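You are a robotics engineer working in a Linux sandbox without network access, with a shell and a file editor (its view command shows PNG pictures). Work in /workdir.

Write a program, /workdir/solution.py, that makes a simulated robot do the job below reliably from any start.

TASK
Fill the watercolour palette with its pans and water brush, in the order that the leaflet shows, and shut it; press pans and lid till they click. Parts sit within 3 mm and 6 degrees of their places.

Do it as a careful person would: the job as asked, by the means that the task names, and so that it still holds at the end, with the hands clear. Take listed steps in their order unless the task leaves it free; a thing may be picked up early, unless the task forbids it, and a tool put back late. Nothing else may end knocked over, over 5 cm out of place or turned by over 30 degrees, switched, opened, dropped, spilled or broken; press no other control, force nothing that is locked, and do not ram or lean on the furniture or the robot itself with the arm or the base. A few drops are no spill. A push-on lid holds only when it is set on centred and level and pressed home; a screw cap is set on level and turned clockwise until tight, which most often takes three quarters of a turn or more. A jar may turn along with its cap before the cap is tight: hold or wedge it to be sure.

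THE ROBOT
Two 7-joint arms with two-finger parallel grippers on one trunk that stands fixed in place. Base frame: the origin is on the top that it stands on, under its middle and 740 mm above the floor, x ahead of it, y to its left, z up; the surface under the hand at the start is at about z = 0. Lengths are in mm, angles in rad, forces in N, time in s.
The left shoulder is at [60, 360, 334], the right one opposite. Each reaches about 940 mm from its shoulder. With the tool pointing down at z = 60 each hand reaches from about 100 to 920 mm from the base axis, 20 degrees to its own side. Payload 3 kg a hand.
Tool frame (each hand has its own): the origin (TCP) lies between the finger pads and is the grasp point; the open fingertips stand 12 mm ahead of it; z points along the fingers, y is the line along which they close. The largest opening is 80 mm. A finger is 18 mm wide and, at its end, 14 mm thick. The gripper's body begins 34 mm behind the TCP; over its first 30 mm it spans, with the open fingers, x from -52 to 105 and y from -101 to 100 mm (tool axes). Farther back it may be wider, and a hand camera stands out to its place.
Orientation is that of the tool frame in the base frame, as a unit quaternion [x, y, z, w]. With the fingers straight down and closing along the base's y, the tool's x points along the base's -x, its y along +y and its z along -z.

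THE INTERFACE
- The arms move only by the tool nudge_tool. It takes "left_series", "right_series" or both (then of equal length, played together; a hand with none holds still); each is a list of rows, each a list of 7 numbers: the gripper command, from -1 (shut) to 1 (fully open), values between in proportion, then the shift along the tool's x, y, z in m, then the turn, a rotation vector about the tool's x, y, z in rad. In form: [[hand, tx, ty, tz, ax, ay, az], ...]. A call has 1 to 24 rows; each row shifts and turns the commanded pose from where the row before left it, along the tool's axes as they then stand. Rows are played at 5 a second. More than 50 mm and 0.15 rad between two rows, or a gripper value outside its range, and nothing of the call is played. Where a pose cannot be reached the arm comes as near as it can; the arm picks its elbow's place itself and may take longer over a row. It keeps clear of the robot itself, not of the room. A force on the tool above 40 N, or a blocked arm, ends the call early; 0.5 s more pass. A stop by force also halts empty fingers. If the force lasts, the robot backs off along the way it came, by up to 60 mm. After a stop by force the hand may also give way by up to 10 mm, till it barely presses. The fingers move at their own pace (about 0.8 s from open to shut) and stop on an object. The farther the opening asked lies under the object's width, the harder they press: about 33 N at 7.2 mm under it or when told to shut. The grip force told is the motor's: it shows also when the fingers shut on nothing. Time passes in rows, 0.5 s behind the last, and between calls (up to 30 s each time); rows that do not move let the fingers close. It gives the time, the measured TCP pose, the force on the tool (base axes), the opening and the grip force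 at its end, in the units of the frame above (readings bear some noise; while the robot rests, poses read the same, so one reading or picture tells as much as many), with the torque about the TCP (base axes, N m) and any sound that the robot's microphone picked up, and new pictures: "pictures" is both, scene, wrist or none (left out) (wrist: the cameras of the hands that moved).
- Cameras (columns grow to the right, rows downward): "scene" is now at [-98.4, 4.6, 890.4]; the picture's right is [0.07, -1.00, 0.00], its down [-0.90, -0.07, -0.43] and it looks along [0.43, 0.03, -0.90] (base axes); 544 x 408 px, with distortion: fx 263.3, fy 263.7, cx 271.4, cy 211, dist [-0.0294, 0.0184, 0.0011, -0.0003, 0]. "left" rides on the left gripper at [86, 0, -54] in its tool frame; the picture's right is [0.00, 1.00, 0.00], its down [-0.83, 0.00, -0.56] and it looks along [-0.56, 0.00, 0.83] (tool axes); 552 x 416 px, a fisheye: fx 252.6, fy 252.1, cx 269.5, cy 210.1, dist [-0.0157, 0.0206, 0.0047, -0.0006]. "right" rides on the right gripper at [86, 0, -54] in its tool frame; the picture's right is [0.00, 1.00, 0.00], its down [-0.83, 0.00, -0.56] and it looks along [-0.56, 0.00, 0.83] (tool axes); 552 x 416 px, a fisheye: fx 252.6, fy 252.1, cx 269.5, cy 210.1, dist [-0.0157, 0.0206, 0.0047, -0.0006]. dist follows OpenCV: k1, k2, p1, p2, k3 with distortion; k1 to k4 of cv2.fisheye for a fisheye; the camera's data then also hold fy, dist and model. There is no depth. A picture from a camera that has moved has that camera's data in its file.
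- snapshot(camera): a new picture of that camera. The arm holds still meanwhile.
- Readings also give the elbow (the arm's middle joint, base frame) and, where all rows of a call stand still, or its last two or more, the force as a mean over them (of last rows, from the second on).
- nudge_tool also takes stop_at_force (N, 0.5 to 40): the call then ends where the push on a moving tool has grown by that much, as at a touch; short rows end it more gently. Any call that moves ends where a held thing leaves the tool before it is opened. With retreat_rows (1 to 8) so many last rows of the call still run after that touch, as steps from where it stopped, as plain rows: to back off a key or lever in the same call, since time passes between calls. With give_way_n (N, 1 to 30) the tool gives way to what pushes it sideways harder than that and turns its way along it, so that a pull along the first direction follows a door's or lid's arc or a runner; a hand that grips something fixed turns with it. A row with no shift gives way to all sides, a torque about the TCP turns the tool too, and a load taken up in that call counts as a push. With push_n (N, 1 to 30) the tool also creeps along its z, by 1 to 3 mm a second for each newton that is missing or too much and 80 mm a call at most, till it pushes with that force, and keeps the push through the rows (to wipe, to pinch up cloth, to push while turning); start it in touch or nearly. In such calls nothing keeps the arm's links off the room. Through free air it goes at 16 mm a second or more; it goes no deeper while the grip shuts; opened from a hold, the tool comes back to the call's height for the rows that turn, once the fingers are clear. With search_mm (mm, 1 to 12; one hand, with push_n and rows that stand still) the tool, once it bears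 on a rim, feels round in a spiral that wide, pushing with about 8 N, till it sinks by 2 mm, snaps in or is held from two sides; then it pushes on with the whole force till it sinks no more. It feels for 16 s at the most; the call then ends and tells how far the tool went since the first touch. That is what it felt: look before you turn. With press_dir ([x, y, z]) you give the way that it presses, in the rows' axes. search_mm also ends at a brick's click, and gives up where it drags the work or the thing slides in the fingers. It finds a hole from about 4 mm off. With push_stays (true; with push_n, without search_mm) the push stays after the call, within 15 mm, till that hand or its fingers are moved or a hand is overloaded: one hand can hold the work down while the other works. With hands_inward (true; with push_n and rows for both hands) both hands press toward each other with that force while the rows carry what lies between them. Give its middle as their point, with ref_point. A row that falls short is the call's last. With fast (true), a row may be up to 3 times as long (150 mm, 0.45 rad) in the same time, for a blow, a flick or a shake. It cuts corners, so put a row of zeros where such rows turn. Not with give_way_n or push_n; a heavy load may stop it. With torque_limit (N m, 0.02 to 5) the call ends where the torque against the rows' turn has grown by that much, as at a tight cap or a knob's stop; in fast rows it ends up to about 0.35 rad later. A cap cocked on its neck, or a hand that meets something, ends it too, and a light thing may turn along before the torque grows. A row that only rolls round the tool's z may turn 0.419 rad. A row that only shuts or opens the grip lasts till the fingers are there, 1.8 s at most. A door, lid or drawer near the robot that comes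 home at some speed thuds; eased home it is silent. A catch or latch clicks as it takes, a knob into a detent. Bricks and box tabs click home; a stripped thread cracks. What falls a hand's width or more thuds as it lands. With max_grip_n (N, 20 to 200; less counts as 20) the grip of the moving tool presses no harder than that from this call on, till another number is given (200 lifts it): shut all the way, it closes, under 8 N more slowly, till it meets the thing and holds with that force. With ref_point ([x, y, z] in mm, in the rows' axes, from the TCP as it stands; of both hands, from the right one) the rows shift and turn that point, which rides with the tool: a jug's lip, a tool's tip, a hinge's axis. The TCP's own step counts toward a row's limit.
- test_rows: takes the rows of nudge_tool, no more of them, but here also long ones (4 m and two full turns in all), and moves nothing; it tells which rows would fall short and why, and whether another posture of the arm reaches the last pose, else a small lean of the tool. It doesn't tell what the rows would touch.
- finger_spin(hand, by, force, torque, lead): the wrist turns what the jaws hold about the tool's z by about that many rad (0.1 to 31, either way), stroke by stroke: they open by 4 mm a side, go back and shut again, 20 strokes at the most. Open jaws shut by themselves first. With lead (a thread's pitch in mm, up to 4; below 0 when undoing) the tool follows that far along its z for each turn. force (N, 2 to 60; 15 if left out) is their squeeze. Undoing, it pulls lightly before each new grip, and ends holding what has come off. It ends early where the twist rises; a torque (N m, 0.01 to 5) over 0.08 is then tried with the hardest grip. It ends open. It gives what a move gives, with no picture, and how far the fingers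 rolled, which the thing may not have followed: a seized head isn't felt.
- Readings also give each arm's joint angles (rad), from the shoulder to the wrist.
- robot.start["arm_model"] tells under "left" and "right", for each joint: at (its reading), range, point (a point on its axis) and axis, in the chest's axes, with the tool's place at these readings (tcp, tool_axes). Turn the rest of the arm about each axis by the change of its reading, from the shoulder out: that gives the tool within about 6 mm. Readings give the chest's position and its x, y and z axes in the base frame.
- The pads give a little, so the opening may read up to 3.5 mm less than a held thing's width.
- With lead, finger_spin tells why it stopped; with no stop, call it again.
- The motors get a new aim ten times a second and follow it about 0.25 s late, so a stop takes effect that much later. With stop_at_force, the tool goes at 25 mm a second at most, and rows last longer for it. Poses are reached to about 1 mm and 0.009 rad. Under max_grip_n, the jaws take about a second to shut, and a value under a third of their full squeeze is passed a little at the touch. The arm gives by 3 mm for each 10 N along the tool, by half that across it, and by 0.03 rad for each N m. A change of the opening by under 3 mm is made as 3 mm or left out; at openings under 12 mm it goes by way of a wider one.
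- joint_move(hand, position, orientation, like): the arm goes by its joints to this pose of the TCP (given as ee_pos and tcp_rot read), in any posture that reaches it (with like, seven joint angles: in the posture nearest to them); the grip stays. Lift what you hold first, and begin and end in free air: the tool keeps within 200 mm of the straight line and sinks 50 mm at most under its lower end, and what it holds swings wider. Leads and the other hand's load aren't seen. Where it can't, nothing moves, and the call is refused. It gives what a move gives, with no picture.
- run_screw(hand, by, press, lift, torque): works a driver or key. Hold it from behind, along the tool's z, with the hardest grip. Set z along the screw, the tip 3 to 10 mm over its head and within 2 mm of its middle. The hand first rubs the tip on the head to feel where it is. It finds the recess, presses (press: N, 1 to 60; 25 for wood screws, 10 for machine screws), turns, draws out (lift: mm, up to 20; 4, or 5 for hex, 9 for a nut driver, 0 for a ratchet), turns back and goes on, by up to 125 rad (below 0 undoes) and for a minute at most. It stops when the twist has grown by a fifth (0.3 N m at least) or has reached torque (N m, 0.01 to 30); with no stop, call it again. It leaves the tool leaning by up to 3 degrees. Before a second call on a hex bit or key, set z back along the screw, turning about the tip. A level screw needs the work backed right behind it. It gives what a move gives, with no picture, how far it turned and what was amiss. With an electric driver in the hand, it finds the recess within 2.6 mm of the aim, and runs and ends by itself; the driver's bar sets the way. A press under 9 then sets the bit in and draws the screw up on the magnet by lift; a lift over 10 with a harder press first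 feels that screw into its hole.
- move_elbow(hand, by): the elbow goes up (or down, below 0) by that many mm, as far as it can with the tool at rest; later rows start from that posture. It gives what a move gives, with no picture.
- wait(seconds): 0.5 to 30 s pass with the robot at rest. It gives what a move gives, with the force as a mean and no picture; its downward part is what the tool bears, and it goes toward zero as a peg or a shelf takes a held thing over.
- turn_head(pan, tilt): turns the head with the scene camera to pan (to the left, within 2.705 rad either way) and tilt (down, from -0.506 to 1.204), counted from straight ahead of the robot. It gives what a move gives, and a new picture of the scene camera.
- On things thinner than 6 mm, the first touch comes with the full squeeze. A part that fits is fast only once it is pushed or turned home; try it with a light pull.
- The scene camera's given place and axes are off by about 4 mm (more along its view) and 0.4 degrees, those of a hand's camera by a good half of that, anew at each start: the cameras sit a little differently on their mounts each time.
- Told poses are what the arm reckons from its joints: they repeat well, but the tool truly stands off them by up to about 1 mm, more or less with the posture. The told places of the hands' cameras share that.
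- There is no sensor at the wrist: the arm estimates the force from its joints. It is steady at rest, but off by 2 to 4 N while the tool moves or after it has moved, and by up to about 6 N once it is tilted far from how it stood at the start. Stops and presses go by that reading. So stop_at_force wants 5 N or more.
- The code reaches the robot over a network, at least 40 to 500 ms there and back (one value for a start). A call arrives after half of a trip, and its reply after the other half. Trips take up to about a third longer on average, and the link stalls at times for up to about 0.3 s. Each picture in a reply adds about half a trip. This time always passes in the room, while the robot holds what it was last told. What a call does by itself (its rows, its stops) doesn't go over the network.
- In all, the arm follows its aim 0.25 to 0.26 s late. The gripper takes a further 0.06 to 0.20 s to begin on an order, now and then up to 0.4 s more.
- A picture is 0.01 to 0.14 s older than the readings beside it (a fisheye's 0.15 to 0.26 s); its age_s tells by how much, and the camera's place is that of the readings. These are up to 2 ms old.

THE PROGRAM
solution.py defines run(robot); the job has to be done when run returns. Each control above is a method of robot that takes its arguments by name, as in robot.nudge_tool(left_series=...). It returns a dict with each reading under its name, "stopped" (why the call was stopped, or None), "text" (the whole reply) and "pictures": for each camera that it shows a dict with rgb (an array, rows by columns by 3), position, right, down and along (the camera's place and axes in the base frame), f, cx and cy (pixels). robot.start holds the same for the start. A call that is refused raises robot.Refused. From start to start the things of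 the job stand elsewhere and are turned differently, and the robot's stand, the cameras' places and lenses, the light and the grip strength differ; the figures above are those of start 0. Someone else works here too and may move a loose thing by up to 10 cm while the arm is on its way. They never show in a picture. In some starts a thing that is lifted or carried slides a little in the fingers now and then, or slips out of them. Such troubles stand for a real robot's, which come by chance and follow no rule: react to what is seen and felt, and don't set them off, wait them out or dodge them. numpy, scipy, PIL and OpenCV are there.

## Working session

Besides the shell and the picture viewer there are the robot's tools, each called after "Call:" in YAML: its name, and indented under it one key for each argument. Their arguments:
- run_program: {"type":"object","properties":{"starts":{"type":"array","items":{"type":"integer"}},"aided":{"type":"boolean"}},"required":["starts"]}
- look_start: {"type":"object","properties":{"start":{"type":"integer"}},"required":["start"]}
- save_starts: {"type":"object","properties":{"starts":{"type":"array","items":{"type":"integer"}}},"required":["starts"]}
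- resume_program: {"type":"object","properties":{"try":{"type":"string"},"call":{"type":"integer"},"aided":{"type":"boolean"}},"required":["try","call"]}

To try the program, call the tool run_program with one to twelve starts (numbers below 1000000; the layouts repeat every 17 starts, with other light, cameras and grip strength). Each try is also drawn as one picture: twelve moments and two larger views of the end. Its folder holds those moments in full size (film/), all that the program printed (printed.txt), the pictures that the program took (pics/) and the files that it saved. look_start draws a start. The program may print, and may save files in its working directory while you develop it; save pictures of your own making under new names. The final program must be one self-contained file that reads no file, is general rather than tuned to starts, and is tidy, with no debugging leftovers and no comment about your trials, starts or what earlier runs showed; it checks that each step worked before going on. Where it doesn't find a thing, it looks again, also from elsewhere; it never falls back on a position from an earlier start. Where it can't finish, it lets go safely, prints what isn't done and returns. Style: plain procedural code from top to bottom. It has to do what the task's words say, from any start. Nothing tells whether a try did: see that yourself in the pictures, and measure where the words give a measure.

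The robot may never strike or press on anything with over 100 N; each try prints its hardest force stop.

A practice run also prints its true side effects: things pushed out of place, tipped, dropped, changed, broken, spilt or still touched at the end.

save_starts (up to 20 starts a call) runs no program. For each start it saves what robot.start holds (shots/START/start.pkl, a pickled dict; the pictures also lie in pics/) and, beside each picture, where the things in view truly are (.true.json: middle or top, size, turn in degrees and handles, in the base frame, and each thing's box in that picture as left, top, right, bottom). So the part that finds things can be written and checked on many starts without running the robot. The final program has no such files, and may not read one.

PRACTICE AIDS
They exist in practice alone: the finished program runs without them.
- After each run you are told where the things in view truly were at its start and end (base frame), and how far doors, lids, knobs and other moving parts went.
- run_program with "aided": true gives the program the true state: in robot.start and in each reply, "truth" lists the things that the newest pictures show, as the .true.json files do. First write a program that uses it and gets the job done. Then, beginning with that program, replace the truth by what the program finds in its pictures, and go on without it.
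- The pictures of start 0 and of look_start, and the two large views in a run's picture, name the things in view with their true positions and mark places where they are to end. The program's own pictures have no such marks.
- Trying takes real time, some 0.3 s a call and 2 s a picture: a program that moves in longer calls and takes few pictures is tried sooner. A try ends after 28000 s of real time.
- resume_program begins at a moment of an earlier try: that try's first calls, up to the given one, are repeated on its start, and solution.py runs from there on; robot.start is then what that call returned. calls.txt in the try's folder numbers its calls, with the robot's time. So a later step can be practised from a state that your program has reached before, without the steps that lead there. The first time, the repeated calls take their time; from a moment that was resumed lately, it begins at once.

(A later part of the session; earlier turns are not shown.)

```bash
cd /workdir/dev; cat parts/40_find.py parts/50_move.py
```

```text
# ---------------------------------------------------------------- finding things

def hue_mask(rgb, hue, within, least):
    c = chroma(rgb)
    return (np.abs(wrap(np.angle(c) - hue)) < within) & (np.abs(c) > least)


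def leaflet_frame(x, yaw, lean, y=200.0):
    """The leaflet's face: x runs up it from its foot and z stands out towards the robot."""
    return frame((x, y, 0), turn([0, 0, yaw]) @ turn([0, lean - np.pi / 2, 0]))


def before_leaflet(leaflet, points):
    return (points - leaflet[:3, 3]) @ leaflet[:3, 2]


def find_leaflet(views):
    """The upright plane on which the print agrees best between the pictures."""
    prints = []
    for view in views:
        v, u = np.mgrid[:view['rgb'].shape[0]:4, :view['rgb'].shape[1]:4]
        free = visible(view, view['eye'] + 300 * sight_lines(view, np.c_[u.ravel(), v.ravel()]), margin=4.0)
        free = cv2.resize(free.reshape(u.shape).astype(np.float32), view['rgb'].shape[1::-1])
        light = np.log(view['rgb'] + 15)
        prints.append((cv2.GaussianBlur(light, (0, 0), 1.5) - cv2.GaussianBlur(light, (0, 0), 7)) * free[..., None])

    def disagreement(plane, step):
        grid = plane_grid(leaflet_frame(*plane), np.arange(25, 220, step), np.arange(-420, 480, step))
        seen = np.array([sample(image, project(view, grid)).ravel() for view, image in zip(views, prints)])
        products = seen @ seen.T
        return 1 - (products.sum() / np.trace(products) - 1) / (len(views) - 1)

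    best = min(product(np.arange(380, 680, 10.0), (-0.16, -0.08, 0, 0.08, 0.16), (0.45,)),
               key=lambda plane: disagreement(plane, 8.0))
    simplex = np.array(best) + np.vstack([np.zeros(3), np.diag([6, 0.04, 0.08])])
    result = minimize(disagreement, best, args=(4.0,), method='Nelder-Mead',
                      options=dict(initial_simplex=simplex, xatol=0.1, fatol=1e-4, maxfev=120))
    return leaflet_frame(*result.x) if result.fun < 0.8 else None


def read_leaflet(view, leaflet):
    """From the leaflet's view from above: the hues in the order of the wells, and whether the brush's barrel
    lies at the first well's end. None unless this picture shows the whole of that view."""
    rgb, seen = rectify(view, plane_grid(leaflet, np.arange(280, 10, -1.0), np.arange(500, -450, -1.0)))
    colours = chroma(rgb)
    inked = cv2.morphologyEx(((np.abs(colours) > 0.2) & seen).astype(np.uint8), cv2.MORPH_CLOSE, np.ones((3, 3)))
    for outline in cv2.findContours(inked, cv2.RETR_EXTERNAL, cv2.CHAIN_APPROX_SIMPLE)[0]:
        u, v, w, h = cv2.boundingRect(outline)
        if not (w > 80 and 0.85 < w / h * PALETTE[0] / PALETTE[1] < 1.15 and cv2.contourArea(outline) > 0.83 * w * h
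                and seen[max(v - 2, 0):v + h + 2, max(u - 2, 0):u + w + 2].all()):
            continue
        panel = cv2.resize(rgb[v:v + h, u:u + w], (int(PALETTE[1]), int(PALETTE[0])))
        for picture in (panel, panel[::-1, ::-1]):

            def patch(x, y, rows, columns):
                row, column = int(PALETTE[0] / 2 - x), int(PALETTE[1] / 2 - y)
                return chroma(picture[row - rows:row + rows, column - columns:column + columns].mean(axis=(0, 1)))

            swatches = np.array([patch(WELL_X, y, 7, 4) for y in WELL_YS])
            apart = np.abs(np.angle(swatches[:, None] / swatches)) + np.eye(len(swatches))
            if np.abs(swatches).min() > 0.25 and apart.min() > 0.17:
                return np.angle(swatches), abs(patch(TROUGH_X, 60, 3, 15)) > abs(patch(TROUGH_X, -60, 3, 15))
    return None


def in_work_area(job, points):
    near_board = job.board is None or box_distance(points, job.board, BOARD) < 130
    return (before_leaflet(job.leaflet, points) > 0) & near_board


def search_shape(job, views, z, feature, parts, turns, count=1):
    """Where a pattern of rectangles (x, y, size, value) matches a feature of the things at height z."""
    xs, ys = np.arange(-40, 720, 2.0), np.arange(-320, 820, 2.0)
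    grid = plane_grid(frame((0, 0, z)), xs, ys)
    total, weight = np.zeros(grid.shape[:2]), np.full(grid.shape[:2], 1e-3)
    for view in views:
        rgb, seen = rectify(view, grid)
        near = seen * (300 / np.linalg.norm(grid - view['eye'], axis=2)) ** 3
        total, weight = total + feature(rgb, seen) * near, weight + near
    half = int(max(np.hypot(abs(x) + size[0] / 2, abs(y) + size[1] / 2) for x, y, size, _ in parts) / 2) + 1
    image = np.pad((total / weight * in_work_area(job, grid)).astype(np.float32), half)
    a, b = np.meshgrid(*[2.0 * np.arange(-half, half + 1)] * 2, indexing='ij')
    found = []
    for yaw in turns:
        pattern = np.zeros(a.shape, np.float32)
        for x, y, size, value in parts:
            pattern[(np.abs(a * np.cos(yaw) + b * np.sin(yaw) - x) < size[0] / 2)
                    & (np.abs(b * np.cos(yaw) - a * np.sin(yaw) - y) < size[1] / 2)] = value
        pattern[pattern < 0] *= pattern[pattern > 0].sum() / -pattern[pattern < 0].sum()
        match = cv2.matchTemplate(image, pattern / pattern[pattern > 0].sum(), cv2.TM_CCORR)
        i, j = np.unravel_index(match.argmax(), match.shape)
        found.append((match[i, j], xs[i], ys[j], yaw))
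    return sorted(found, reverse=True)[:count]


def find_board(job, views):
    def dark(rgb, seen):
        return rgb.max(axis=2) < 0.7 * np.percentile(rgb.max(axis=2)[seen], 80)

    match, x, y, yaw = search_shape(job, views, BOARD[2], dark, [(0, 0, BOARD[:2] + 40, -1), (0, 0, BOARD[:2], 1)],
                                    np.radians(np.arange(-90, 90, 3)))[0]
    if match < 0.3:
        return None
    return fit_outline(views, level(x, y, BOARD[2] / 2, yaw), lambda eye: rectangle(BOARD / 2 - UP, -GREY, 8.0),
                       [8, 8, 0.1, 0.001, 0.001, 0.05], (10, 5, 3))[0]


def palette_guesses(job, views):
    parts = [(0, 0, PALETTE[:2] + 12, -1), (0, 0, PALETTE[:2] - 3, 1), (TROUGH_X, 0, TROUGH, -1)]
    parts += [(WELL_X, y, WELL, -1) for y in WELL_YS]
    found = search_shape(job, views, 15, lambda rgb, seen: hue_mask(rgb, 0.74, 0.2, 0.35), parts,
                         np.radians(np.arange(-180, 180, 4)), 4)
    return [level(x, y, BOARD[2] + PALETTE[2] / 2, yaw) for _, x, y, yaw in found]


def lid_guesses(job, views):
    def slate(rgb, seen):
        c = chroma(cv2.GaussianBlur(rgb, (0, 0), 1)) * np.exp(2.5j)
        return np.clip(c.real - np.abs(c.imag), 0, 0.25) * 4

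    found = search_shape(job, views, 20, slate, [(0, 0, LID[:2] + 26, -1), (0, 0, LID[:2] + 2, 1)],
                         np.radians(np.arange(-90, 90, 4)), 3)
    return [level(x, y, z, yaw) for _, x, y, yaw in found for z in (16, 26)]


def brush_guesses(job, views):
    barrel = BRUSH[1] / 2 - COLLAR[1]
    return [level(x, y, z, yaw + half) @ frame((0, -COLLAR[1] - barrel / 2, 0)) for z in (12, 24, 31)
            for _, x, y, yaw in search_shape(job, views, z + 1, lambda rgb, seen: hue_mask(rgb, -3.0, 0.3, 0.3),
                                             [(0, 0, (30, barrel + 20), -1), (0, 0, (12, barrel), 1)],
                                             np.radians(np.arange(-90, 90, 3)))
            for half in (0, np.pi)]


def paint_points(frames, points):
    return np.einsum('nij,kj->nki', frames[:, :3, :3], points) + frames[:, None, :3, 3]


def paint_area(view, frames):
    """How many pixels the paint of pans in these frames would fill."""
    ray = view['eye'] - frames[:, :3, 3] - PAINT[2] * frames[:, :3, 2]
    distance = np.linalg.norm(ray, axis=1)
    facing = (ray * frames[:, :3, 2]).sum(axis=1) / distance
    seen = visible(view, paint_points(frames, corners(2 * PAINT)[1::2])).all(axis=1)
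    return 4 * PAINT[0] * PAINT[1] * facing * (view['f'] / distance) ** 2 * (seen & (facing > 0.15))


def paint_match(views, masks, frames):
    """For each frame of a pan: the share of its paint and of the paint's surround that the masks cover, and
    on how many pixels that was seen."""
    frames = np.array(frames)
    inside = paint_points(frames, np.array(list(product((-0.8, -0.4, 0, 0.4, 0.8), (-0.65, 0, 0.65), (1,)))) * PAINT)
    around = paint_points(frames, rectangle(PAINT + [2.5, 2.5, 0], GREY, 6.0)[:, :3])
    areas = np.array([paint_area(view, frames) for view in views])
    weights = np.sqrt(areas) / (np.sqrt(areas).sum(axis=0) + 1e-6)
    covered = [sum(w * sample(mask, project(view, points)).mean(axis=1) for view, mask, w in zip(views, masks, weights))
               for points in (inside, around)]
    return covered[0], covered[1], areas.sum(axis=0)


def paint_masks(views, hue):
    return [hue_mask(view['rgb'], hue, 0.2, 0.3).astype(np.float32) for view in views]


def floors(job, spot, margin=0.0):
    """The heights at which a pan could stand within the margin of a spot."""
    heights = [0.0]
    for T, size, depths in ((job.board, BOARD, (0,)), (job.places.get('lid'), LID, (0,)),
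                            (job.places['palette'], PALETTE, (0, 3.5))):
        outside = np.inf if T is None else box_distance(spot, T, [*size[:2], 200])
        if outside < margin:
            heights = heights * bool(outside > -margin) + [T[2, 3] + size[2] / 2 - depth for depth in depths]
    return heights


def pan_guesses(job, views, hue):
    """Frames of a pan, upright, on its side or leaning, that would explain patches of this hue."""
    masks, yaws = paint_masks(views, hue), np.radians(np.arange(0, 360, 15))
    stances = [[turn([0, 0, yaw]) @ turn(tip) for yaw in yaws for tip in tips]
               for tips in ([[0, 0, 0]], [[np.pi / 2, 0, 0], [0, np.pi / 2, 0]], [[0.45, 0, 0], [0, 0.3, 0]])]
    guesses = []
    for view, mask in zip(views, masks):
        _, _, stats, middles = cv2.connectedComponentsWithStats(mask.astype(np.uint8), connectivity=4)
        for pixels, middle in zip(stats[1:, cv2.CC_STAT_AREA], middles[1:]):
            if pixels < 25:
                continue
            spot = on_height(view, middle, 17)
            full = 4 * PAINT[0] * PAINT[1] * (view['f'] / np.linalg.norm(spot - view['eye'])) ** 2
            if not (0.12 * full < pixels < 1.8 * full and in_work_area(job, spot)[0] and visible(view, spot)[0]):
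                continue
            for rarity, turns in enumerate(stances):
                frames = [frame(place - PAINT[2] * R[:, 2], R) for floor in floors(job, spot[0], 20) for R in turns
                          for place in on_height(view, middle, floor + np.abs(R[2]) @ PAN / 2 + PAINT[2] * R[2, 2])]
                inside, around, seen = paint_match(views, masks, frames)
                merit = (inside - around) * np.minimum(seen / 300, 1) ** 0.25 - 0.05 * rarity
                guesses.append((merit.max(), frames[merit.argmax()]))
    return [T for merit, T in sorted(guesses, key=lambda guess: -guess[0])[:6] if merit > 0.4]


def foot(pan):
    points = apply(pan, corners(PAN))
    return points[points[:, 2] < points[:, 2].min() + 0.1].mean(axis=0)


def along_sight(T, eye, rise):
    """A frame moved along the line of sight till it lies so much higher."""
    return frame(T[:3, 3] + (eye - T[:3, 3]) * rise / (eye[2] - T[2, 3]), T[:3, :3])


def propped(job, pan, name):
    """Whether there is something beside a leaning pan that it could lean on."""
    return any(T[2, 3] + size[2] / 2 > foot(pan)[2] + 2 and box_distance(apply(pan, corners(PAN)), T, size).min() < 8
               for T, size in obstacles(job, name))


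def fit_pan(job, views, name, guess):
    """The best of the ways in which a pan near the guess could rest: on a face, or leaning on something."""
    hue, axis = job.hues[name], np.abs(guess[2, :3]).argmax()
    masks = paint_masks(views, hue)

    def fit(start, spread, reaches):
        return fit_outline(views, start, lambda eye: pan_edges(eye, hue, guess[2, :3]), spread, reaches)[:2]

    free = fit(guess, [5, 5, 2.5, 0.25, 0.25, 0.3], (3, 2, 1, 1))[0]
    eye = max(views, key=lambda view: paint_area(view, free[None])[0])['eye']
    flat = frame(free[:3, 3], turn(-tilt_to(free[:3, axis] * np.sign(free[2, axis]))) @ free[:3, :3])
    fits = [(guess, 0.0)]
    for start, spread in ((flat, [3, 3, 0.2, 0.003, 0.003, 0.2]), (free, [3, 3, 0.7, 0.1, 0.1, 0.2])):
        for floor in floors(job, foot(start), 5):
            T, share = fit(along_sight(start, eye, floor - foot(start)[2]), spread, (2.5, 1.5, 1, 1))
            (inside,), (around,), (pixels,) = paint_match(views, masks, [T])
            merit = max((inside - around) * (0.6 + 0.4 * share), 0.6 * share * (inside > 0.8)) * (pixels > 60)
            if T[2, 2] < 0.5 and all(angle_between(view['eye'] - T[:3, 3], T[:3, 2]) > 1.0 for view in views):
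                merit = max(merit, 0.6 * share)
            rarity = 0.03 * (T[2, 2] < 0.5) + 0.08 * (start is free) + 0.06 * (abs(floor - foot(guess)[2]) > 2)
            if floor in floors(job, foot(T), 2) and (start is flat or propped(job, T, name)):
                fits.append((T, merit - rarity))
    return max(fits, key=lambda fit: fit[1])


def fit_thing(job, views, name, guess):
    """The frame of a thing that lies near the guess, and how well the pictures bear it out, from 0 to 1."""
    if name in PANS:
        return fit_pan(job, views, name, guess)
    blockers = [(views[-1]['tool'] @ job.grip, SIZES[job.held])] if job.held else []
    if name == 'palette':
        filled, brush = sum(pan in job.done for pan in PANS), 'brush' in job.done
        blockers += [(guess @ frame(HOMES[part]), SIZES[part]) for part in job.done]
        T, share, hits = fit_outline(views, level(*guess[:2, 3], BOARD[2] + PALETTE[2] / 2, heading(guess)),
                                     lambda eye: palette_edges(eye, filled, brush), [6, 6, 2, 0.004, 0.004, 0.1],
                                     (4, 2, 1, 1), blockers=blockers)
        return T, (share - 0.15) * (hits > 35)
    if name == 'lid':
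        fits = [fit_outline(views, guess, lid_edges, [6, 6, z, tilt, tilt, 0.1], (6, 4, 2, 1.2, 1.2), faint=0.025)
                for z, tilt in ((0.5, 0.003), (4, 0.15))]
        T, share, hits = fits[1] if fits[1][1] > fits[0][1] + 0.2 else fits[0]
    else:
        T, share, hits = fit_outline(views, guess, brush_edges, [5, 5, 6, 0.1, 0.001, 0.1], (5, 3, 1.5, 1),
                                     axes=guess[:3, :3])
    return T, share * (hits > 25)


def find_thing(job, views, name):
    """The frame of a thing that may lie anywhere in the pictures, or None."""
    if name in PANS:
        guesses, least = pan_guesses(job, views, job.hues[name]), 0.65
    else:
        guesses, least = {'palette': palette_guesses, 'lid': lid_guesses, 'brush': brush_guesses}[name](job, views), 0.4
    T, merit = max((fit_thing(job, views, name, guess) for guess in guesses), key=lambda fit: fit[1], default=(None, 0))
    return T if merit > least else None


def refit(job, views, name):
    """Updates a thing's place, and tells whether it still lay where it was last seen."""
    before = job.places[name]
    T, merit = (None, 0) if before is None else fit_thing(job, views, name, before)
    found = find_thing(job, views, name) if merit < (0.65 if name in PANS else 0.4) else None
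    job.places[name] = T = found if found is not None or merit < 0.4 else T
    print('   refit', name, round(merit, 2), found is not None, brief(T))  # dev
    return T is not None and before is not None and np.linalg.norm(T[:3, 3] - before[:3, 3]) < 12


def fit_grip(job, view, height=None):
    """Updates where the held thing sits in the fingers. Its pitch changes only if the picture leaves no doubt.
    One picture tells little of a pan's height: unless that is given, a pan that shows much lower has slid down."""
    name, tool = job.held, view['tool']
    before = tool @ job.grip
    if name in PANS:
        model, spread, faint = lambda eye: held_pan_edges(eye, job.hues[name]), [0.05, 4, 0.1, 0.005, 0.001, 0.001], 0.05
    elif name == 'lid':
        model, spread, faint = lid_edges, [0.3, 6, 0.6, 0.01, 0.004, 0.02], 0.025
    else:
        model, spread, faint = brush_edges, [0.3, 6, 1.5, 0.05, 0.001, 0.02], 0.06
    fits = [(fit_outline([view], before @ frame((0, shift, 0), turn([pitch, 0, 0])), model, spread, (3, 2, 1, 1), faint,
                         axes=before[:3, :3], margin=0.0), 0.02 * abs(shift) + 0.2 * (pitch != 0) + 0.2 * abs(pitch))
            for shift, pitch in product((0, -5, 5), (0, -0.05, 0.05, -0.12, 0.12, -0.25, 0.25, -0.45, 0.45))]
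    T, share, hits = max(fits, key=lambda fit: fit[0][1] - fit[1])[0]
    nearer, ray = (T[:3, 3] - before[:3, 3]) @ tool[:3, 0], view['eye'] - T[:3, 3]
    if height is not None:
        T = along_sight(T, view['eye'], height - T[2, 3])
    elif name in PANS and nearer > 1.3:
        T = along_sight(T, view['eye'], -nearer * ray[2] / (ray @ tool[:3, 0]))
    print('   grip', name, round(share, 2), hits, brief(np.linalg.inv(tool @ job.grip) @ T))  # dev
    if share < 0.5 or hits < 20:
        raise RuntimeError(f'{name} does not show where it was gripped')
    job.grip = np.linalg.inv(tool) @ T


# ---------------------------------------------------------------- moving the arms

def tool_frame(pose):
    return frame(pose[:3], turn([pose[3], pose[4], 0]) @ turn([0, 0, pose[5]]) @ DOWN)


def middle_yaw(arm, place):
    return np.arctan2(place[1] - arm.side * SHOULDER[1], place[0] - SHOULDER[0]) + arm.yaw


def pose_for(arm, tool):
    tilt = tilt_to(-tool[:3, 2])
    yaw = heading(turn(-tilt) @ tool[:3, :3] @ DOWN)
    return np.r_[tool[:3, 3], tilt[:2], wrap(yaw, middle_yaw(arm, tool[:3, 3] - 207 * tool[:3, 2]))]


def lifted(pose, height):
    return pose + [0, 0, height, 0, 0, 0]


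def backed(pose, distance):
    return pose - np.r_[tool_frame(pose)[:3, 2] * distance, 0, 0, 0]


def strain(arm, tool):
    """0 where the arm reaches a tool frame with ease, 1 at its limits and infinite beyond them."""
    along = tool[:3, 2]
    wrist = tool[:3, 3] - 207 * along - SHOULDER * [1, arm.side, 1]
    sideways = wrist - along * (wrist @ along)
    margin = min(np.hypot(*wrist[:2]) - arm.span[0],
                 arm.span[1] - np.linalg.norm(wrist - 88 * sideways / np.linalg.norm(sideways)))
    if margin >= 0:
        twist = abs(pose_for(arm, tool)[5] - middle_yaw(arm, tool[:3, 3] - 207 * along))
        margin = min(margin, 100 * (2.75 - twist))
    return max(0.0, 1 - margin / 30) ** 2 if margin >= 0 else np.inf


@lru_cache
def hand_points(opening):
    points = []
    for (low, high), step in zip(hand_boxes(opening), (7, 7, 9, 9, 12, 12, 40, 12)):
        points += product(*[np.linspace(a, b, 2 + int((b - a) / step)) for a, b in zip(low[:2], high[:2])],
                          (low[2], high[2] - 10, high[2]))
    return np.array(points)


def loaded_points(job):
    """Points on the hand and on what it holds, in the tool's frame."""
    if not job.held:
        return hand_points(round(job.opening))
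    return np.vstack([hand_points(round(width(job))), apply(job.grip, corners(SIZES[job.held]))])


def room(job, tool, points, boxes=()):
    """How far points of the tool stay from the table, the leaflet, the arms' feet and the boxes."""
    points = apply(tool, points)
    gaps = [points[:, 2].min() + 1.5,
            np.hypot(points[:, 0] - SHOULDER[0], np.abs(points[:, 1]) - SHOULDER[1]).min() - FOOT_RADIUS]
    if job.leaflet is not None:
        gaps.append(before_leaflet(job.leaflet, points).min() - 6)
    low = points[points[:, 2] < 60]
    return min(gaps + [box_distance(low, T, size).min() for T, size in boxes if len(low)])


def raised(pose, points, height=TRAVEL_HEIGHT):
    return lifted(pose, max(0, height - apply(tool_frame(pose), points)[:, 2].min()))


def measured(job):
    """The tool's frame by the last reading, shifted to agree with the camera's place at the last picture."""
    hand = job.arm.hand
    return frame(job.reading[hand + '_ee_pos'] + job.drift, Rotation.from_quat(job.reading[hand + '_tcp_rot']).as_matrix())


def width(job):
    return job.reading[job.arm.hand + '_gripper_width']


def poses_along(start, way, step, angle):
    poses = [start]
    for goal in way:
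        change = goal - poses[-1]
        count = int(max(np.linalg.norm(change[:3]) / step, np.linalg.norm(change[3:]) / angle)) + 1
        poses += list(np.linspace(poses[-1], goal, count + 1)[1:])
    return poses


def rows_along(job, way, step, angle):
    frames = [tool_frame(pose) for pose in poses_along(job.pose, way, step, angle)]
    changes = [np.linalg.inv(a) @ b for a, b in zip(frames, frames[1:])]
    return np.array([[2 * job.opening / OPEN - 1, *T[:3, 3] / 1000, *Rotation.from_matrix(T[:3, :3]).as_rotvec()]
                     for T in changes]).tolist()


def move(job, way, **options):
    """Plays the way and notes a click. Raises if the arm was stopped or fell short."""
    rows = rows_along(job, way, 45, 0.12)
    for first in range(0, len(rows), 24):
        job.reading = job.robot.nudge_tool(**{job.arm.hand + '_series': rows[first:first + 24]}, **options)
        job.clicked |= 'snap' in job.reading['text']
        if job.reading['stopped'] or 'out of reach' in job.reading['text']:
            job.pose = pose_for(job.arm, measured(job))
            raise RuntimeError(job.reading['stopped'] or 'the arm fell short')
    job.pose = way[-1]


def aim(job, pose, **options):
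    """Moves to a pose nearby, making up for how far the hand stands off its last order."""
    move(job, [job.pose + pose - pose_for(job.arm, measured(job))], **options)


def set_fingers(job, opening):
    job.opening = opening
    move(job, [job.pose])


def route(job, goal, then=()):
    """A way to the goal that passes over all things, straight or by the arm's lane, along which the arm can
    go and then go on. None if there is none."""
    points, arm = loaded_points(job), job.arm
    ends = [raised(job.pose, points), raised(goal, points)]
    lane = []
    for pose in ends:
        place = (arm.lane[0], np.clip(pose[1], *arm.lane[1:]), pose[2])
        yaw = np.clip(pose[5], middle_yaw(arm, place) - 2.6, middle_yaw(arm, place) + 2.6)
        lane.append(raised(np.array([*place, 0, 0, yaw]), points))
    for way in (ends, [ends[0], *lane, ends[1]]):
        tools = [tool_frame(pose) for pose in poses_along(way[0], way[1:], 20, 0.15)]
        least = min(0, room(job, tools[0], points))
        if all(room(job, T, points) >= least and apply(T, points)[:, 2].min() > TRAVEL_HEIGHT - 6 for T in tools):
            with suppress(job.robot.Refused):
                rows = rows_along(job, [*way, goal, *then], 300, 0.8)
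                if 'fall short' not in job.robot.test_rows(**{arm.hand + '_series': rows})['text']:
                    return [*way, goal]
    return None


def travel(job, goal):
    way = route(job, goal)
    if way is None:
        raise RuntimeError('there is no clear way for the arm')
    move(job, way)


def take_over(job, arm):
    job.arm = arm
    job.pose = pose_for(arm, measured(job))


def swing(job, arm, pose, joints):
    """Takes the arm by its joints to a pose in another posture."""
    orientation = Rotation.from_matrix(tool_frame(pose)[:3, :3]).as_quat()
    job.reading = job.robot.joint_move(hand=arm.hand, position=pose[:3].tolist(), orientation=orientation.tolist(),
                                       like=joints)
    take_over(job, arm)


def photograph(job):
    hand = job.arm.hand
    view = develop(job.robot.snapshot(camera=hand)['pictures'][hand], width(job))
    job.drift = view['tool'][:3, 3] - job.reading[hand + '_ee_pos']
    return view


def look(job):
    """A picture from the working hand, with the camera where it truly sits."""
    view = photograph(job)
    job.view = moved_view(view, frame(view['tool'][:3, :3] @ job.mounts[job.arm.hand]))
    return job.view


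def calibrate(job):
    """Measures how the camera sits on the hand, against one background after another till the fingers show well."""
    start = job.pose
    for tilt, yaw in product((0, -0.3, 0.3), (0, -0.4, 0.4)):
        move(job, [start + [0, 0, 0, 0, tilt, yaw]])
        error = mount_error(photograph(job))
        if error is not None:
            break
    job.mounts[job.arm.hand] = np.zeros(3) if error is None else error
    print('mount', job.arm.hand, error, tilt, yaw)  # dev


def use_arm(job, arm):
    """Brings this arm in, in this posture, and parks the other one."""
    if job.arm is NEAR and arm is not NEAR:
        travel(job, NEAR.gate)
        swing(job, FAR, FAR.gate, FAR.joints)
    if job.arm.hand != arm.hand:
        job.opening = OPEN
        travel(job, PARK[job.arm.hand])
        take_over(job, RIGHT if arm is RIGHT else FAR)
    if arm.hand not in job.mounts:
        calibrate(job)
    if arm is NEAR and job.arm is not NEAR:
        travel(job, FAR.gate)
        swing(job, NEAR, NEAR.gate, NEAR.joints)
```

```bash
cd /workdir/dev; cat parts/60_plan.py parts/70_steps.py
```

```text
# ---------------------------------------------------------------- choosing grips and places

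def obstacles(job, *but):
    """Frames and sizes of all that lies about, but for the named things."""
    boxes = [(T, SIZES[name]) for name, T in job.places.items() if T is not None and name not in but]
    if 'palette' not in but and job.places['palette'] is not None:
        boxes += [(job.places['palette'] @ frame(HOMES[name]), SIZES[name]) for name in job.done]
    return boxes + job.rests + [(job.board, BOARD - 3 * UP)]


def grips(name, T):
    """Ways to take a thing, as (cost, tool frame, opening, grip)."""
    R = T[:3, :3]
    upright = np.abs(R[2]).argmax() if name in PANS else 2
    up = R[:, upright] * np.sign(R[2, upright])
    if name in PANS:
        axes = [axis for axis in (0, 1) if axis != upright]
        options = product(axes, (0, 0.35, -0.35, 0.7, -0.7), (0,), (0,), LEANS, (1, 4), (15, 9))
    elif name == 'lid':
        options = product((0,), (0,), (0, 15, -15, 30, -30), (0,), LEANS[3:-3], (1,), (20,))
    else:
        options = product((0,), (0,), (0, 10, -10, 20, -20, 56, -56), (0, 0.17, -0.17, 0.3, -0.3), LEANS[3:-3],
                          (3.5,), (18, 10))
    for (axis, skew, shift, roll, lean, depth, slack), sign in product(options, (1, -1)):
        rolled = turn(R[:, 1] * roll)
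        closing, above = rolled @ turn(up * skew) @ R[:, axis] * sign, rolled @ up
        along = turn(closing * lean) @ -above
        tool = frame(T[:3, 3] + R[:, 1] * shift + above * (12 * np.cos(lean) + 9 * abs(np.sin(lean)) - depth),
                     np.c_[np.cross(closing, along), closing, along])
        cost = (2 * abs(skew) + abs(shift) / 60 + abs(roll) + max(lean, -1.6 * lean) + angle_between(along, -UP)
                + 0.4 * (slack < 15) - 0.05 * depth)
        opening = min(OPEN, np.abs(closing @ rolled @ R) @ SIZES[name] + slack)
        yield cost, tool, round(opening), np.linalg.inv(tool) @ frame(T[:3, 3], rolled @ R)


def fits_well(grip):
    """Whether a pan is held by its ends, level, and high enough for the fingers to stay off the palette."""
    return abs(grip[1, 0]) > 0.99 and grip[2, 2] < -0.99 and 9.5 < grip[2, 3] < 15.5 and abs(grip[0, 3]) < 5.5


def seats(job, name):
    """The frames, in the palette's, in which a thing is at home, with their cost."""
    if name == 'brush':
        return [(2 * abs(roll), frame(HOMES[name], turn([0, 0, 0 if job.barrel_first else np.pi]) @ turn([0, roll, 0])))
                for roll in (0, 0.15, -0.15, 0.3, -0.3)]
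    return [(0, frame(HOMES[name], turn([0, 0, yaw]))) for yaw in (0, np.pi)]


def home_pose(job, arm, name, grip, seat):
    """The pose that sets the held thing home; the brush is let go with the fingers just above the pans."""
    pose = pose_for(arm, job.places['palette'] @ seat @ np.linalg.inv(grip))
    return raised(pose, hand_points(18), job.places['palette'][2, 3] + 13.3) if name == 'brush' else pose


def ways_home(job, arm, name, grip):
    """(cost, pose, seat) for taking a thing home in this grip, best first."""
    ways = []
    for cost, seat in seats(job, name) if name not in PANS or fits_well(grip) else ():
        if strain(arm, job.places['palette'] @ seat @ np.linalg.inv(grip)) < np.inf:
            pose = home_pose(job, arm, name, grip, seat)
            tool = tool_frame(pose)
            gap = room(job, tool, hand_points(round(min(OPEN, SIZES[name][0] + 8))), obstacles(job, name, 'palette'))
            over_filled_wells = name in PANS and tool[:3, 0] @ job.places['palette'][:3, 1] > 0
            if gap > 1.5:
                ways.append((cost + strain(arm, tool) + 1 / gap + 3 * over_filled_wells, pose, seat))
    return sorted(ways, key=lambda way: way[0])


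def rest_leans(grip):
    """(cost, lean) for setting a pan down so that it comes to lie upright or, failing that, on its side."""
    leans = []
    for lean in LEANS[3:]:
        tip = angle_between(DOWN @ turn([0, lean, 0]) @ grip[:3, 2], UP)
        if tip < 0.72 or abs(tip - np.pi / 2) < 0.1:
            leans.append((2 + 0.5 * abs(lean) + (2 * tip if tip < 0.72 else 5), lean))
    return leans


def ways_down(job):
    """(cost, pose) for setting the held thing down where it can be taken afresh, best first."""
    name, arm, points = job.held, job.arm, loaded_points(job)
    ways = [(9, lifted(pose_for(arm, job.source @ np.linalg.inv(job.grip)), 0.5))]
    if name in PANS and job.places['palette'] is not None:
        straight = frame((0, 0, 11), DOWN @ turn([0, 0, -np.pi / 2]))
        takers = [(other, *way[:2]) for other in ARMS for way in ways_home(job, other, name, straight)[:1]]
        spots = apply(job.board, list(product(np.arange(-75, 70, 20), np.arange(-200, 201, 20), (9,))))
        free = np.min([box_distance(spots, T, size) for T, size in obstacles(job, name)[:-1]], axis=0)
        for spot, gap in zip(spots[free > 28], free[free > 28]):
            onward = min([cost + (other is not RIGHT) + strain(other, tool_frame(np.r_[spot + 11 * UP, home[3:]]))
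                          + np.linalg.norm(spot - home[:3]) / 500 for other, cost, home in takers], default=np.inf)
            for (cost, lean), quarter in product(rest_leans(job.grip) if onward < np.inf else (), range(4)):
                R = turn([0, 0, heading(job.places['palette']) + quarter * np.pi / 2]) @ DOWN @ turn([0, lean, 0])
                place = np.r_[(spot - R @ job.grip[:3, 3])[:2], BOARD[2] + 1 - (points @ R[2]).min()]
                pose = pose_for(arm, frame(place, R))
                crosswise = abs((R @ job.grip[:3, 0]) @ job.places['palette'][:3, 1])
                ways.append((cost + onward + max(0, 2 - gap / 30) + strain(arm, frame(place, R)) + 0.3 * crosswise
                             + 0.03 * abs(pose[5] - job.pose[5]) - 3, pose))
    boxes, opened = obstacles(job, name), hand_points(round(min(OPEN, width(job) + 9)))
    return (way for way in sorted(ways, key=lambda way: way[0])
            if way[0] == 9 or way[0] < np.inf and room(job, tool_frame(way[1]), opened, boxes) > 2)


def pick_plans(job, name):
    """(cost, arm, pose, opening, grip, home pose or None) for the best ways to take a thing."""
    options = []
    for cost, tool, opening, grip in grips(name, job.places[name]):
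        down = min(rest_leans(grip), default=(np.inf,))[0] if name in PANS else np.inf
        for arm in ARMS:
            total = cost + strain(arm, tool) + 0.5 * (arm is not RIGHT) + 0.4 * (arm is not job.arm)
            if total < np.inf and strain(arm, tool @ frame((0, 0, -65))) < np.inf:
                onward, home = min([(down, None)] + [way[:2] for way in ways_home(job, arm, name, grip)[:1]],
                                   key=lambda way: way[0])
                total += onward + 0.5 * sum(angle_between(tool[:3, 1], other) < 0.2 for other in job.tried)
                options += [(total, arm, tool, opening, grip, home)] * bool(total < np.inf)
    boxes, plans = obstacles(job, name), []
    for cost, arm, tool, opening, grip, home in sorted(options, key=lambda option: option[0]):
        if len(plans) < 60 and room(job, tool, hand_points(opening), boxes) > 2:
            gap = min(room(job, tool @ frame((0, 0, -back)), hand_points(opening), boxes) for back in (10, 25, 65))
            plans += [(cost, arm, pose_for(arm, tool), opening, grip, home)] * bool(gap > 2)
    return plans


# ---------------------------------------------------------------- looking round

def missing(job):
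    return [name for name, T in job.places.items() if T is None]


def survey(job):
    """Looks over the table and at the leaflet from above the near edge, and finds what shows from there."""
    use_arm(job, RIGHT)
    job.opening, views = OPEN, []
    for y in (0, 170, 340):
        travel(job, np.array([300.0, y, 220, 0, 0, 0]))
        views.append(look(job))
    if job.hues is None:
        job.leaflet, job.hues, job.barrel_first = study_leaflet(job, views)
        job.board = find_board(job, views)
    if job.board is None:
        raise RuntimeError('the board was not found')
    for name in job.places:
        refit(job, views, name)
    return views


def study_leaflet(job, views):
    """Faces the leaflet from one place after another till two pictures agree on what it asks for."""
    views = list(views)
    for (x, tilt), y in product(((350, -0.5), (380, -0.35)), (130, 30, -60, 210, 290, -130)):
        travel(job, np.array([x, y, 180, 0, tilt, 0]))
        views.append(look(job))
        leaflet = find_leaflet(views[:3] + views[3:][-1:])
        readings = [read_leaflet(view, leaflet) for view in views] if leaflet is not None else []
        readings = [reading for reading in readings if reading is not None]
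        for (hues, barrel), (other_hues, other_barrel) in zip(readings, readings[1:]):
            if barrel == other_barrel and np.abs(wrap(hues - other_hues)).max() < 0.12:
                print('leaflet', len(views), brief(leaflet), np.degrees(hues).round(), barrel)  # dev
                return find_leaflet(views), dict(zip(PANS, hues + wrap(other_hues - hues) / 2)), barrel
    raise RuntimeError('the leaflet could not be read')


def search(job, views, wanted):
    """Goes to where the camera sees most of the places and sides not seen yet, till the wanted things show."""
    frames, weights = [], []
    for x, y in product(np.arange(-180, 181, 40), np.arange(-280, 281, 40)):
        outside = np.array([abs(x), abs(y)]) - BOARD[:2] / 2
        frames.append(job.board @ frame((x, y, 9)))
        weights.append(1 if outside.max() < 30 else 0.2)
        for yaw in np.arange(4) * np.pi / 2:
            frames.append(job.board @ frame((x, y, 9), turn([0, 0, yaw]) @ turn([0, np.pi / 2, 0])))
            fell_off = 0 < outside.max() < 30 and (outside > 0) * np.sign([x, y]) @ [np.cos(yaw), np.sin(yaw)] > 0.5
            weights.append(2 if fell_off else 0.1 * (outside.max() < 30))
    frames, weights = np.array(frames), np.array(weights)
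    for view in views:
        weights[paint_area(view, frames) > 150] *= 0.05
    lookouts = []
    for x, y, yaw in product(np.arange(-200, 161, 60), np.arange(-300, 301, 75), np.arange(8) * np.pi / 4):
        tool = frame(apply(job.board, (x, y, 125)), turn([0, 0, yaw]) @ DOWN)
        if room(job, tool, hand_points(OPEN)) > 15:
            view = dict(moved_view(job.view, tool @ np.linalg.inv(job.view['tool'])), tool=tool, opening=OPEN)
            lookouts += [(arm, tool, paint_area(view, frames) > 150) for arm in (RIGHT, FAR) if strain(arm, tool) < 0.3]
    for _ in range(30):
        if not set(wanted) & set(missing(job)):
            return
        gains = [weights[seen].sum() * (1 if arm is job.arm else 0.6) for arm, _, seen in lookouts]
        arm, tool, seen = lookouts.pop(int(np.argmax(gains)))
        use_arm(job, arm)
        job.opening = OPEN
        way = route(job, pose_for(arm, tool))
        print('lookout', arm.hand, np.round(pose_for(arm, tool), 1), round(max(gains), 1), way is not None)  # dev
        if way is not None:
            move(job, way)
            weights[seen] *= 0.15
            view = look(job)
            for name in missing(job):
                refit(job, [view], name)


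# ---------------------------------------------------------------- handling things

def approach(job, name):
    """Chooses arm and grip, and brings the open hand over the thing. Returns the grip."""
    plans = pick_plans(job, name)
    for arm in {id(plan[1]): plan[1] for plan in plans}.values():
        for cost, _, pose, opening, grip, home in islice((plan for plan in plans if plan[1] is arm), 20):
            use_arm(job, arm)
            job.opening = opening
            if route(job, backed(pose, 65), [pose]) and (home is None or route(job, lifted(home, 30), [home])):
                print('plan', name, 'RFN'[[a is arm for a in ARMS].index(True)], round(cost, 2), np.round(pose, 2), opening, None if home is None else np.round(home, 2))  # dev
                if name == 'lid':
                    travel(job, lifted(home, 30))
                    if not refit(job, [look(job)], 'palette'):
                        raise RuntimeError('the palette has been moved')
                job.tried.append(tool_frame(pose)[:3, 1])
                travel(job, backed(pose, 65))
                return grip
    raise RuntimeError(f'there is no way to take {name}')


def pick_up(job, name):
    """Takes a thing and lifts it. False if it no longer lay as it had been seen, and nothing was touched."""
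    grip, views = approach(job, name), []
    roll = np.linalg.inv(job.places[name]) @ tool_frame(job.pose) @ frame((0, 0, 65)) @ grip
    for back in (25, 0):
        views.append(look(job))
        if not refit(job, views, name):
            return False
        tool = job.places[name] @ roll @ np.linalg.inv(grip)
        pose = pose_for(job.arm, tool)
        if (np.abs(pose[3:] - job.pose[3:]).max() > 0.3 or strain(job.arm, tool) == np.inf
                or room(job, tool, hand_points(job.opening), obstacles(job, name)) < 0.5):
            return False
        aim(job, backed(pose, back), **({} if back else {'stop_at_force': 12}))
    set_fingers(job, 0)
    if width(job) < 0.7 * SIZES[name].min():
        raise RuntimeError(f'the fingers missed {name}')
    job.held, job.source = name, job.places[name] @ roll
    job.grip = np.linalg.inv(measured(job)) @ job.source
    job.grip[1, 3] = 0
    if abs(grip[1, 0]) > 0.99 and abs(width(job) + 1 - SIZES[name][0]) < 1.5:
        across = job.grip[:3, 0] * np.sign(job.grip[1, 0])
        job.grip[:3, :3] = turn(np.cross(across, [0, 1, 0])) @ job.grip[:3, :3]
    elif name in PANS:
        job.grip[2, 3] = min(job.grip[2, 3], 9)
    print('   held', name, width(job), brief(job.grip))  # dev
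    job.places[name] = None
    move(job, [backed(job.pose, 8), raised(backed(job.pose, 8), loaded_points(job))])
    return True


def let_go(job, opening):
    """Opens the fingers where they are, and lifts the hand clear."""
    job.held = None
    set_fingers(job, opening)
    move(job, [lifted(job.pose, 8), raised(lifted(job.pose, 8), loaded_points(job), TRAVEL_HEIGHT + 15)])


def put_down(job):
    """Sets the held thing down where it can be taken afresh."""
    name = job.held
    for cost, pose in islice(ways_down(job), 25):
        way = route(job, raised(pose, loaded_points(job)), [pose])
        if way is not None:
            print('down', name, round(cost, 2), np.round(pose, 2))  # dev
            move(job, way + [lifted(pose, 10)])
            with suppress(RuntimeError):
                aim(job, pose, stop_at_force=8)
            T = measured(job) @ job.grip
            let_go(job, min(OPEN, width(job) + 9))
            tip = tilt_to(T[:3, 2]) * (T[2, 2] > 0.7)
            job.places[name] = frame(T[:3, 3], turn(-tip) @ T[:3, :3])
            refit(job, [look(job)], name)
            return
    raise RuntimeError(f'there is no place to set {name} down')


def watch(job):
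    """Measures the palette and the held thing in one picture."""
    view = look(job)
    fit_grip(job, view)
    if not refit(job, [view], 'palette'):
        raise RuntimeError('the palette has been moved')


def press(job):
    """Pushes down till something clicks or the force is firm, then eases off."""
    for _ in range(6):
        if job.clicked or job.reading[job.arm.hand + '_force'][2] > 28:
            break
        move(job, [lifted(job.pose, -2.5)])
        print('   press', job.reading[job.arm.hand + '_ee_pos'], job.reading[job.arm.hand + '_force'], job.clicked)  # dev
    move(job, [lifted(job.pose, measured(job)[2, 3] - job.pose[2])])


def sink_in(job, seat):
    """Lowers a pan or the lid, and feels about till it sinks past the rim."""
    name = job.held
    rim = 4.0 if name in PANS else 7.0
    offsets = [(0, 0, 0)] * (2 if name in PANS else 1) + [(0, 1, 0), (0, -1, 0), (0.8, 0, 0), (-0.8, 0, 0)]
    offsets += [(0, 0, 0.012), (0, 0, -0.012), (0, 2, 0), (0, -2, 0), *product((1.1, -1.1), (1.1, -1.1), (0,))]
    for x, y, yaw in offsets:
        pose = home_pose(job, job.arm, name, job.grip, seat @ level(x, y, 0, yaw))
        for gap in (rim + 3.5, rim + 1.8, rim - 3.3):
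            aim(job, lifted(pose, gap))
        gap = measured(job)[2, 3] - pose[2]
        print('   sink', (x, y, yaw), np.round(pose_for(job.arm, measured(job)) - pose, 3), job.reading[job.arm.hand + '_force'])  # dev
        if job.clicked or gap < rim - 1.5:
            return
        if name in PANS:
            view = look(job)
            refit(job, [view], 'palette')
            fit_grip(job, view, job.places['palette'][2, 3] + HOMES[name][2] + rim)
        move(job, [lifted(job.pose, gap - rim + 9)])
        if name in PANS and not fits_well(job.grip):
            break
    raise RuntimeError(f'{name} did not sink into its place')


def take_home(job):
    """Carries the held thing to the palette and leaves it there. False if this grip or arm won't do."""
    name = job.held
    if name not in PANS or fits_well(job.grip):
        fit_grip(job, look(job))
    for _, pose, seat in ways_home(job, job.arm, name, job.grip):
        way = route(job, raised(pose, loaded_points(job)), [pose])
        if way is not None:
            break
    else:
        return False
    move(job, way)
    for gap in (10, 7) if name in PANS else (12, 2):
        if name == 'lid':
            fit_grip(job, look(job))
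        else:
            watch(job)
        if name in PANS and not fits_well(job.grip):
            return False
        aim(job, lifted(home_pose(job, job.arm, name, job.grip, seat), gap + 9 * (name == 'lid')), stop_at_force=15)
    job.clicked = False
    if name == 'brush':
        watch(job)
        aim(job, home_pose(job, job.arm, name, job.grip, seat))
    else:
        sink_in(job, seat)
        press(job)
    let_go(job, min(OPEN, SIZES[name][0] + (20 if name == 'lid' else 6 if name == 'brush' else 8)))
    job.places[name] = job.places['palette'] @ seat @ frame(axes=turn([0, -np.arcsin(seat[0, 2] * np.sign(seat[0, 0])), 0]))
    return True


def sits_home(job, name):
    """Looks whether a thing lies in its place in the palette."""
    views = [look(job)]
    if name != 'lid' and not refit(job, views, 'palette') or not refit(job, views, name):
        return False
    T = np.linalg.inv(job.places['palette'] @ frame(HOMES[name])) @ job.places[name]
    print('   sits', name, brief(T))  # dev
    return np.abs(T[:2, 3]).max() < 2.5 and abs(T[2, 3]) < 4 and abs(T[0, 0]) > 0.997 and T[2, 2] > 0.99


def press_with_fingertips(job, name):
    """Presses on a thing that lies in its place. True if it clicks or already lies as deep as it goes."""
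    top = job.places['palette'] @ frame(HOMES[name]) @ frame((0, 0, SIZES[name][2] / 2 + 12))
    pose = np.r_[top[:3, 3], 0, 0, job.pose[5]]
    job.opening = 0
    travel(job, lifted(pose, 20))
    aim(job, lifted(pose, 9))
    aim(job, lifted(pose, -1.5))
    gap = measured(job)[2, 3] - pose[2]
    print('   fingertips', gap)  # dev
    if gap < 2.8:
        press(job)
    move(job, [lifted(job.pose, 35)])
    return job.clicked or gap < 1.5


def recover(job):
    """After a mishap: lifts the hand, and sets down what it still holds."""
    if job.held and width(job) < 0.7 * SIZES[job.held].min():
        job.held = None
    with suppress(RuntimeError):
        move(job, [raised(lifted(job.pose, 8), loaded_points(job))])
    if job.held:
        put_down(job)


def bring_home(job, name):
    """Takes one thing to its place, by way of the board where it needs another grip or arm."""
    job.tried = []
    for _ in range(14):
        try:
            if job.places[name] is None or job.places['palette'] is None:
                search(job, survey(job), [name, 'palette'])
            if job.places[name] is None or job.places['palette'] is None:
                break
            if not pick_up(job, name):
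                continue
            if not take_home(job):
                put_down(job)
                job.tried = []
            elif sits_home(job, name) and (job.clicked or name == 'brush' or press_with_fingertips(job, name)):
                del job.places[name]
                job.done.append(name)
                print('DONE', name, job.reading['t'])  # dev
                return
        except RuntimeError as trouble:
            print(f'{name}: {trouble}; looking again')
            recover(job)
            job.places[name] = None
    raise RuntimeError(f'{name} could not be brought home')


# ---------------------------------------------------------------- the job

def run(robot):
    job = SimpleNamespace(robot=robot, reading=robot.start, arm=RIGHT, opening=OPEN, mounts={}, drift=np.zeros(3),
                          clicked=False, leaflet=None, board=None, hues=None, rests=[], held=None, done=[],
                          places=dict.fromkeys(['palette', 'lid', 'brush', *PANS]))
    try:
        take_over(job, RIGHT)
        move(job, [np.r_[350, job.pose[1:]]])
        swing(job, FAR, PARK['left'], PARK_JOINTS)
        take_over(job, RIGHT)
        search(job, survey(job), list(job.places))
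        if job.places['brush'] is not None:
            job.rests = [(job.places['brush'] @ frame((0, y, -9.5)), REST) for y in (REST_Y, -REST_Y)]
        for name in ORDER:
            bring_home(job, name)
    except (RuntimeError, robot.Refused) as trouble:
        print(f'Stopped: {trouble}')
    with suppress(RuntimeError, robot.Refused):
        if job.held:
            recover(job)
        job.opening = OPEN
        move(job, [raised(job.pose, loaded_points(job), 2 * TRAVEL_HEIGHT)])
    left = [name for name in ORDER if name not in job.done]
    print('Not done: ' + ', '.join(left) if left else 'The palette is filled and shut.')
```

```bash
cd /workdir/dev; cat lib.py rl.py view.py brief.py rec.py; ls /workdir/runs; ls /workdir/runs/014_start5 | head -30
```

```text
import glob
_src=''.join(open(f).read() for f in sorted(glob.glob('/workdir/dev/parts/*.py'))+['/workdir/dev/brief.py'])
exec(compile(_src,'/tmp/all.py','exec')); open('/tmp/all.py','w').write(_src)
from rl import *
from PIL import Image
def dev(c):
    r=c['reading']; h=c['hand']
    return develop(c,r[h+'_gripper_width'])
def views(run): return [dev(c) for c in shots(run) if c['hand']!='scene']
def truths(vs):
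    T={}
    for v in vs:
        for t in v['truth'] or []: T[(t['name'],tuple(t['centre']))]=t
    return list(T.values())
def ruled(im,xs,ys,g=10):
    im=np.ascontiguousarray(bright(im))
    for i in range(1,len(xs)):
        if xs[i]//g!=xs[i-1]//g: cv2.line(im,(0,i),(8,i),(0,255,0)); cv2.putText(im,str(int(round(xs[i]))),(10,i+4),0,0.35,(0,255,0))
    for i in range(1,len(ys)):
        if ys[i]//g!=ys[i-1]//g: cv2.line(im,(i,0),(i,8),(0,255,0)); cv2.putText(im,str(int(round(ys[i]))),(i-8,18),0,0.35,(0,255,0))
    return im
def old(f):
    import view as V
    c,s,r=V.load(f); c=dict(c); c.update(hand='right',reading=s,truth=r.get('truth')); return dev(c)
def overlay(v,T,model,reach=1,margin=2.0,blockers=(),zoom=4,pad=25,box=None):
    sm=model(apply(np.linalg.inv(T),v['eye'])); e=find_edges(v,T,sm,reach,blockers,margin)
    im=(255*np.clip(v['rgb']/np.percentile(v['rgb'],98),0,1)**0.75).astype(np.uint8)
    im=cv2.resize(im,None,fx=zoom,fy=zoom,interpolation=cv2.INTER_CUBIC)
    px=project(v,apply(T,sm[:,:3]))
    if e is not None:
        for p,c in zip(e[1],e[4]): cv2.circle(im,tuple(((p+0.5)*zoom-0.5).round().astype(int)),2 if zoom>2 else 1,(255,0,0) if c>0.06 else (0,0,255),-1)
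        for p in project(v,apply(T,e[0])): cv2.circle(im,tuple(((p+0.5)*zoom-0.5).round().astype(int)),1,(0,255,0),-1)
    lo=np.maximum((px.min(0)-pad)*zoom,0).astype(int); hi=((px.max(0)+pad)*zoom).astype(int)
    if box: c=(px.mean(0)*zoom).astype(int); lo=np.maximum(c-np.array(box)//2,0); hi=lo+box
    return im[lo[1]:hi[1],lo[0]:hi[0]][::-1,::-1]
def corrected(v,m): return moved_view(v,frame(v['tool'][:3,:3]@m))
def cviews(run):
    vs=views(run); out={}
    for h in ('left','right'):
        ms=[m for m in (mount_error(v) for v in [v for v in vs if v['hand']==h and v['opening']>79][:4]) if m is not None]
        out[h]=np.median(ms,0) if ms else np.zeros(3)
    return [corrected(v,out[v['hand']]) for v in vs]
HUES=dict(zip(PANS,np.radians([50,24,1,-27,-93,-145,121])))
def newjob(**k):
    return SimpleNamespace(**dict(dict(arm=RIGHT,opening=OPEN,leaflet=None,board=None,hues=HUES,barrel_first=True,rests=[],held=None,done=[],tried=[],drift=np.zeros(3),places=dict.fromkeys(['palette','lid','brush',*PANS])),**k))
import pickle,numpy as np
from view import sheet,bright
np.set_printoptions(precision=2,suppress=True,linewidth=170)
def log(run): return pickle.load(open(f'/workdir/runs/{run}/rec.pkl','rb'))
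def shots(run):
    L=log(run); out=[]; last=L[0][2]
    for i,(n,kw,r) in enumerate(L):
        if isinstance(r,str): continue
        if 'left_ee_pos' in r: last=r
        if i and r.get('pictures'):
            for h,c in r['pictures'].items():
                c=dict(c); c.update(hand=h,reading=last,truth=r.get('truth'),call=i); out.append(c)
    return out
def show(cs,out='/tmp/a.png',cols=3,scale=1): sheet([bright(c['rgb'][::-1,::-1]) for c in cs],out,cols,scale)
import pickle,numpy as np,cv2,sys,glob
from PIL import Image
def load(f):
    r,s=pickle.load(open(f,'rb')); p=list(r['pictures'].values())[0]; return p,s,r
def bright(im,g=None):
    im=im.astype(np.float32); g=g or 235/np.percentile(im,99)
    return np.clip(im*g,0,255).astype(np.uint8)
def sheet(ims,out,cols=3,scale=1):
    ims=[cv2.resize(i,None,fx=scale,fy=scale,interpolation=cv2.INTER_CUBIC) if scale!=1 else i for i in ims]
    H=max(i.shape[0] for i in ims); W=max(i.shape[1] for i in ims)
    ims=[np.pad(i,((0,H-i.shape[0]),(0,W-i.shape[1]),(0,0))) for i in ims]
    while len(ims)%cols: ims.append(np.zeros_like(ims[0]))
    Image.fromarray(np.vstack([np.hstack(ims[i:i+cols]) for i in range(0,len(ims),cols)])).save(out)
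if __name__=='__main__':
    out,cols,scale=sys.argv[1],int(sys.argv[2]),float(sys.argv[3])
    sheet([bright((load(f)[0]['rgb'] if f.endswith('pkl') else np.array(Image.open(f).convert('RGB')))[::-1,::-1]) for f in sys.argv[4:]],out,cols,scale)


def brief(T):
    if T is None: return None
    tilt = tilt_to(T[:3, 2])
    return '(%.1f %.1f %.1f | %.1f %.1f yaw %.1f)' % (*T[:3, 3], *np.degrees(tilt[:2]), np.degrees(heading(turn(-tilt) @ T[:3, :3])))
np.set_printoptions(suppress=True, linewidth=200)


# ---- development wrapper: records every call
import pickle as _pickle, builtins as _b
_trace = []
def print(*a):
    _trace.append(' '.join(str(x) for x in a))
class _Rec:
    def __init__(self, robot):
        self._r = robot; self.start = robot.start; self.Refused = robot.Refused; self.log = [('start', {}, dict(robot.start))]
    def __getattr__(self, name):
        f = getattr(self._r, name)
        def call(**kw):
            try: r = f(**kw)
            except self._r.Refused as e:
                self.log.append((name, kw, str(e))); raise
            self.log.append((name, kw, dict(r)))
            if name == 'snapshot': _trace.append('      [pic %d call %d]' % (sum(l[0] == name for l in self.log) - 1, len(self.log) - 1))
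            return r
        return call
_run = run
def run(robot):
    rec = _Rec(robot)
    try: _run(rec)
    finally:
        _pickle.dump(rec.log, open('rec.pkl', 'wb'))
        open('trace.txt', 'w').write('\n'.join(_trace).replace(']\n   ', '] ') + '\n')
        _b.print('\n'.join([l for l in _trace if 'looking again' in l or l.startswith('Stopped')][-4:] + _trace[-1:]))
002_start0
003_start0
004_start0
004_start5
005_start5
006_start0
006_start5
007_start0
008_start5
009_start10
009_start13
009_start16
009_start2
009_start3
009_start6
010_start5
011_start0
012_start0
012_start3
013_start0
013_start3
014_start1
014_start2
014_start4
014_start5
014_start6
014_start7
calls.txt
film
film.png
pics
printed.txt
rec.pkl
solution.py
trace.txt
```

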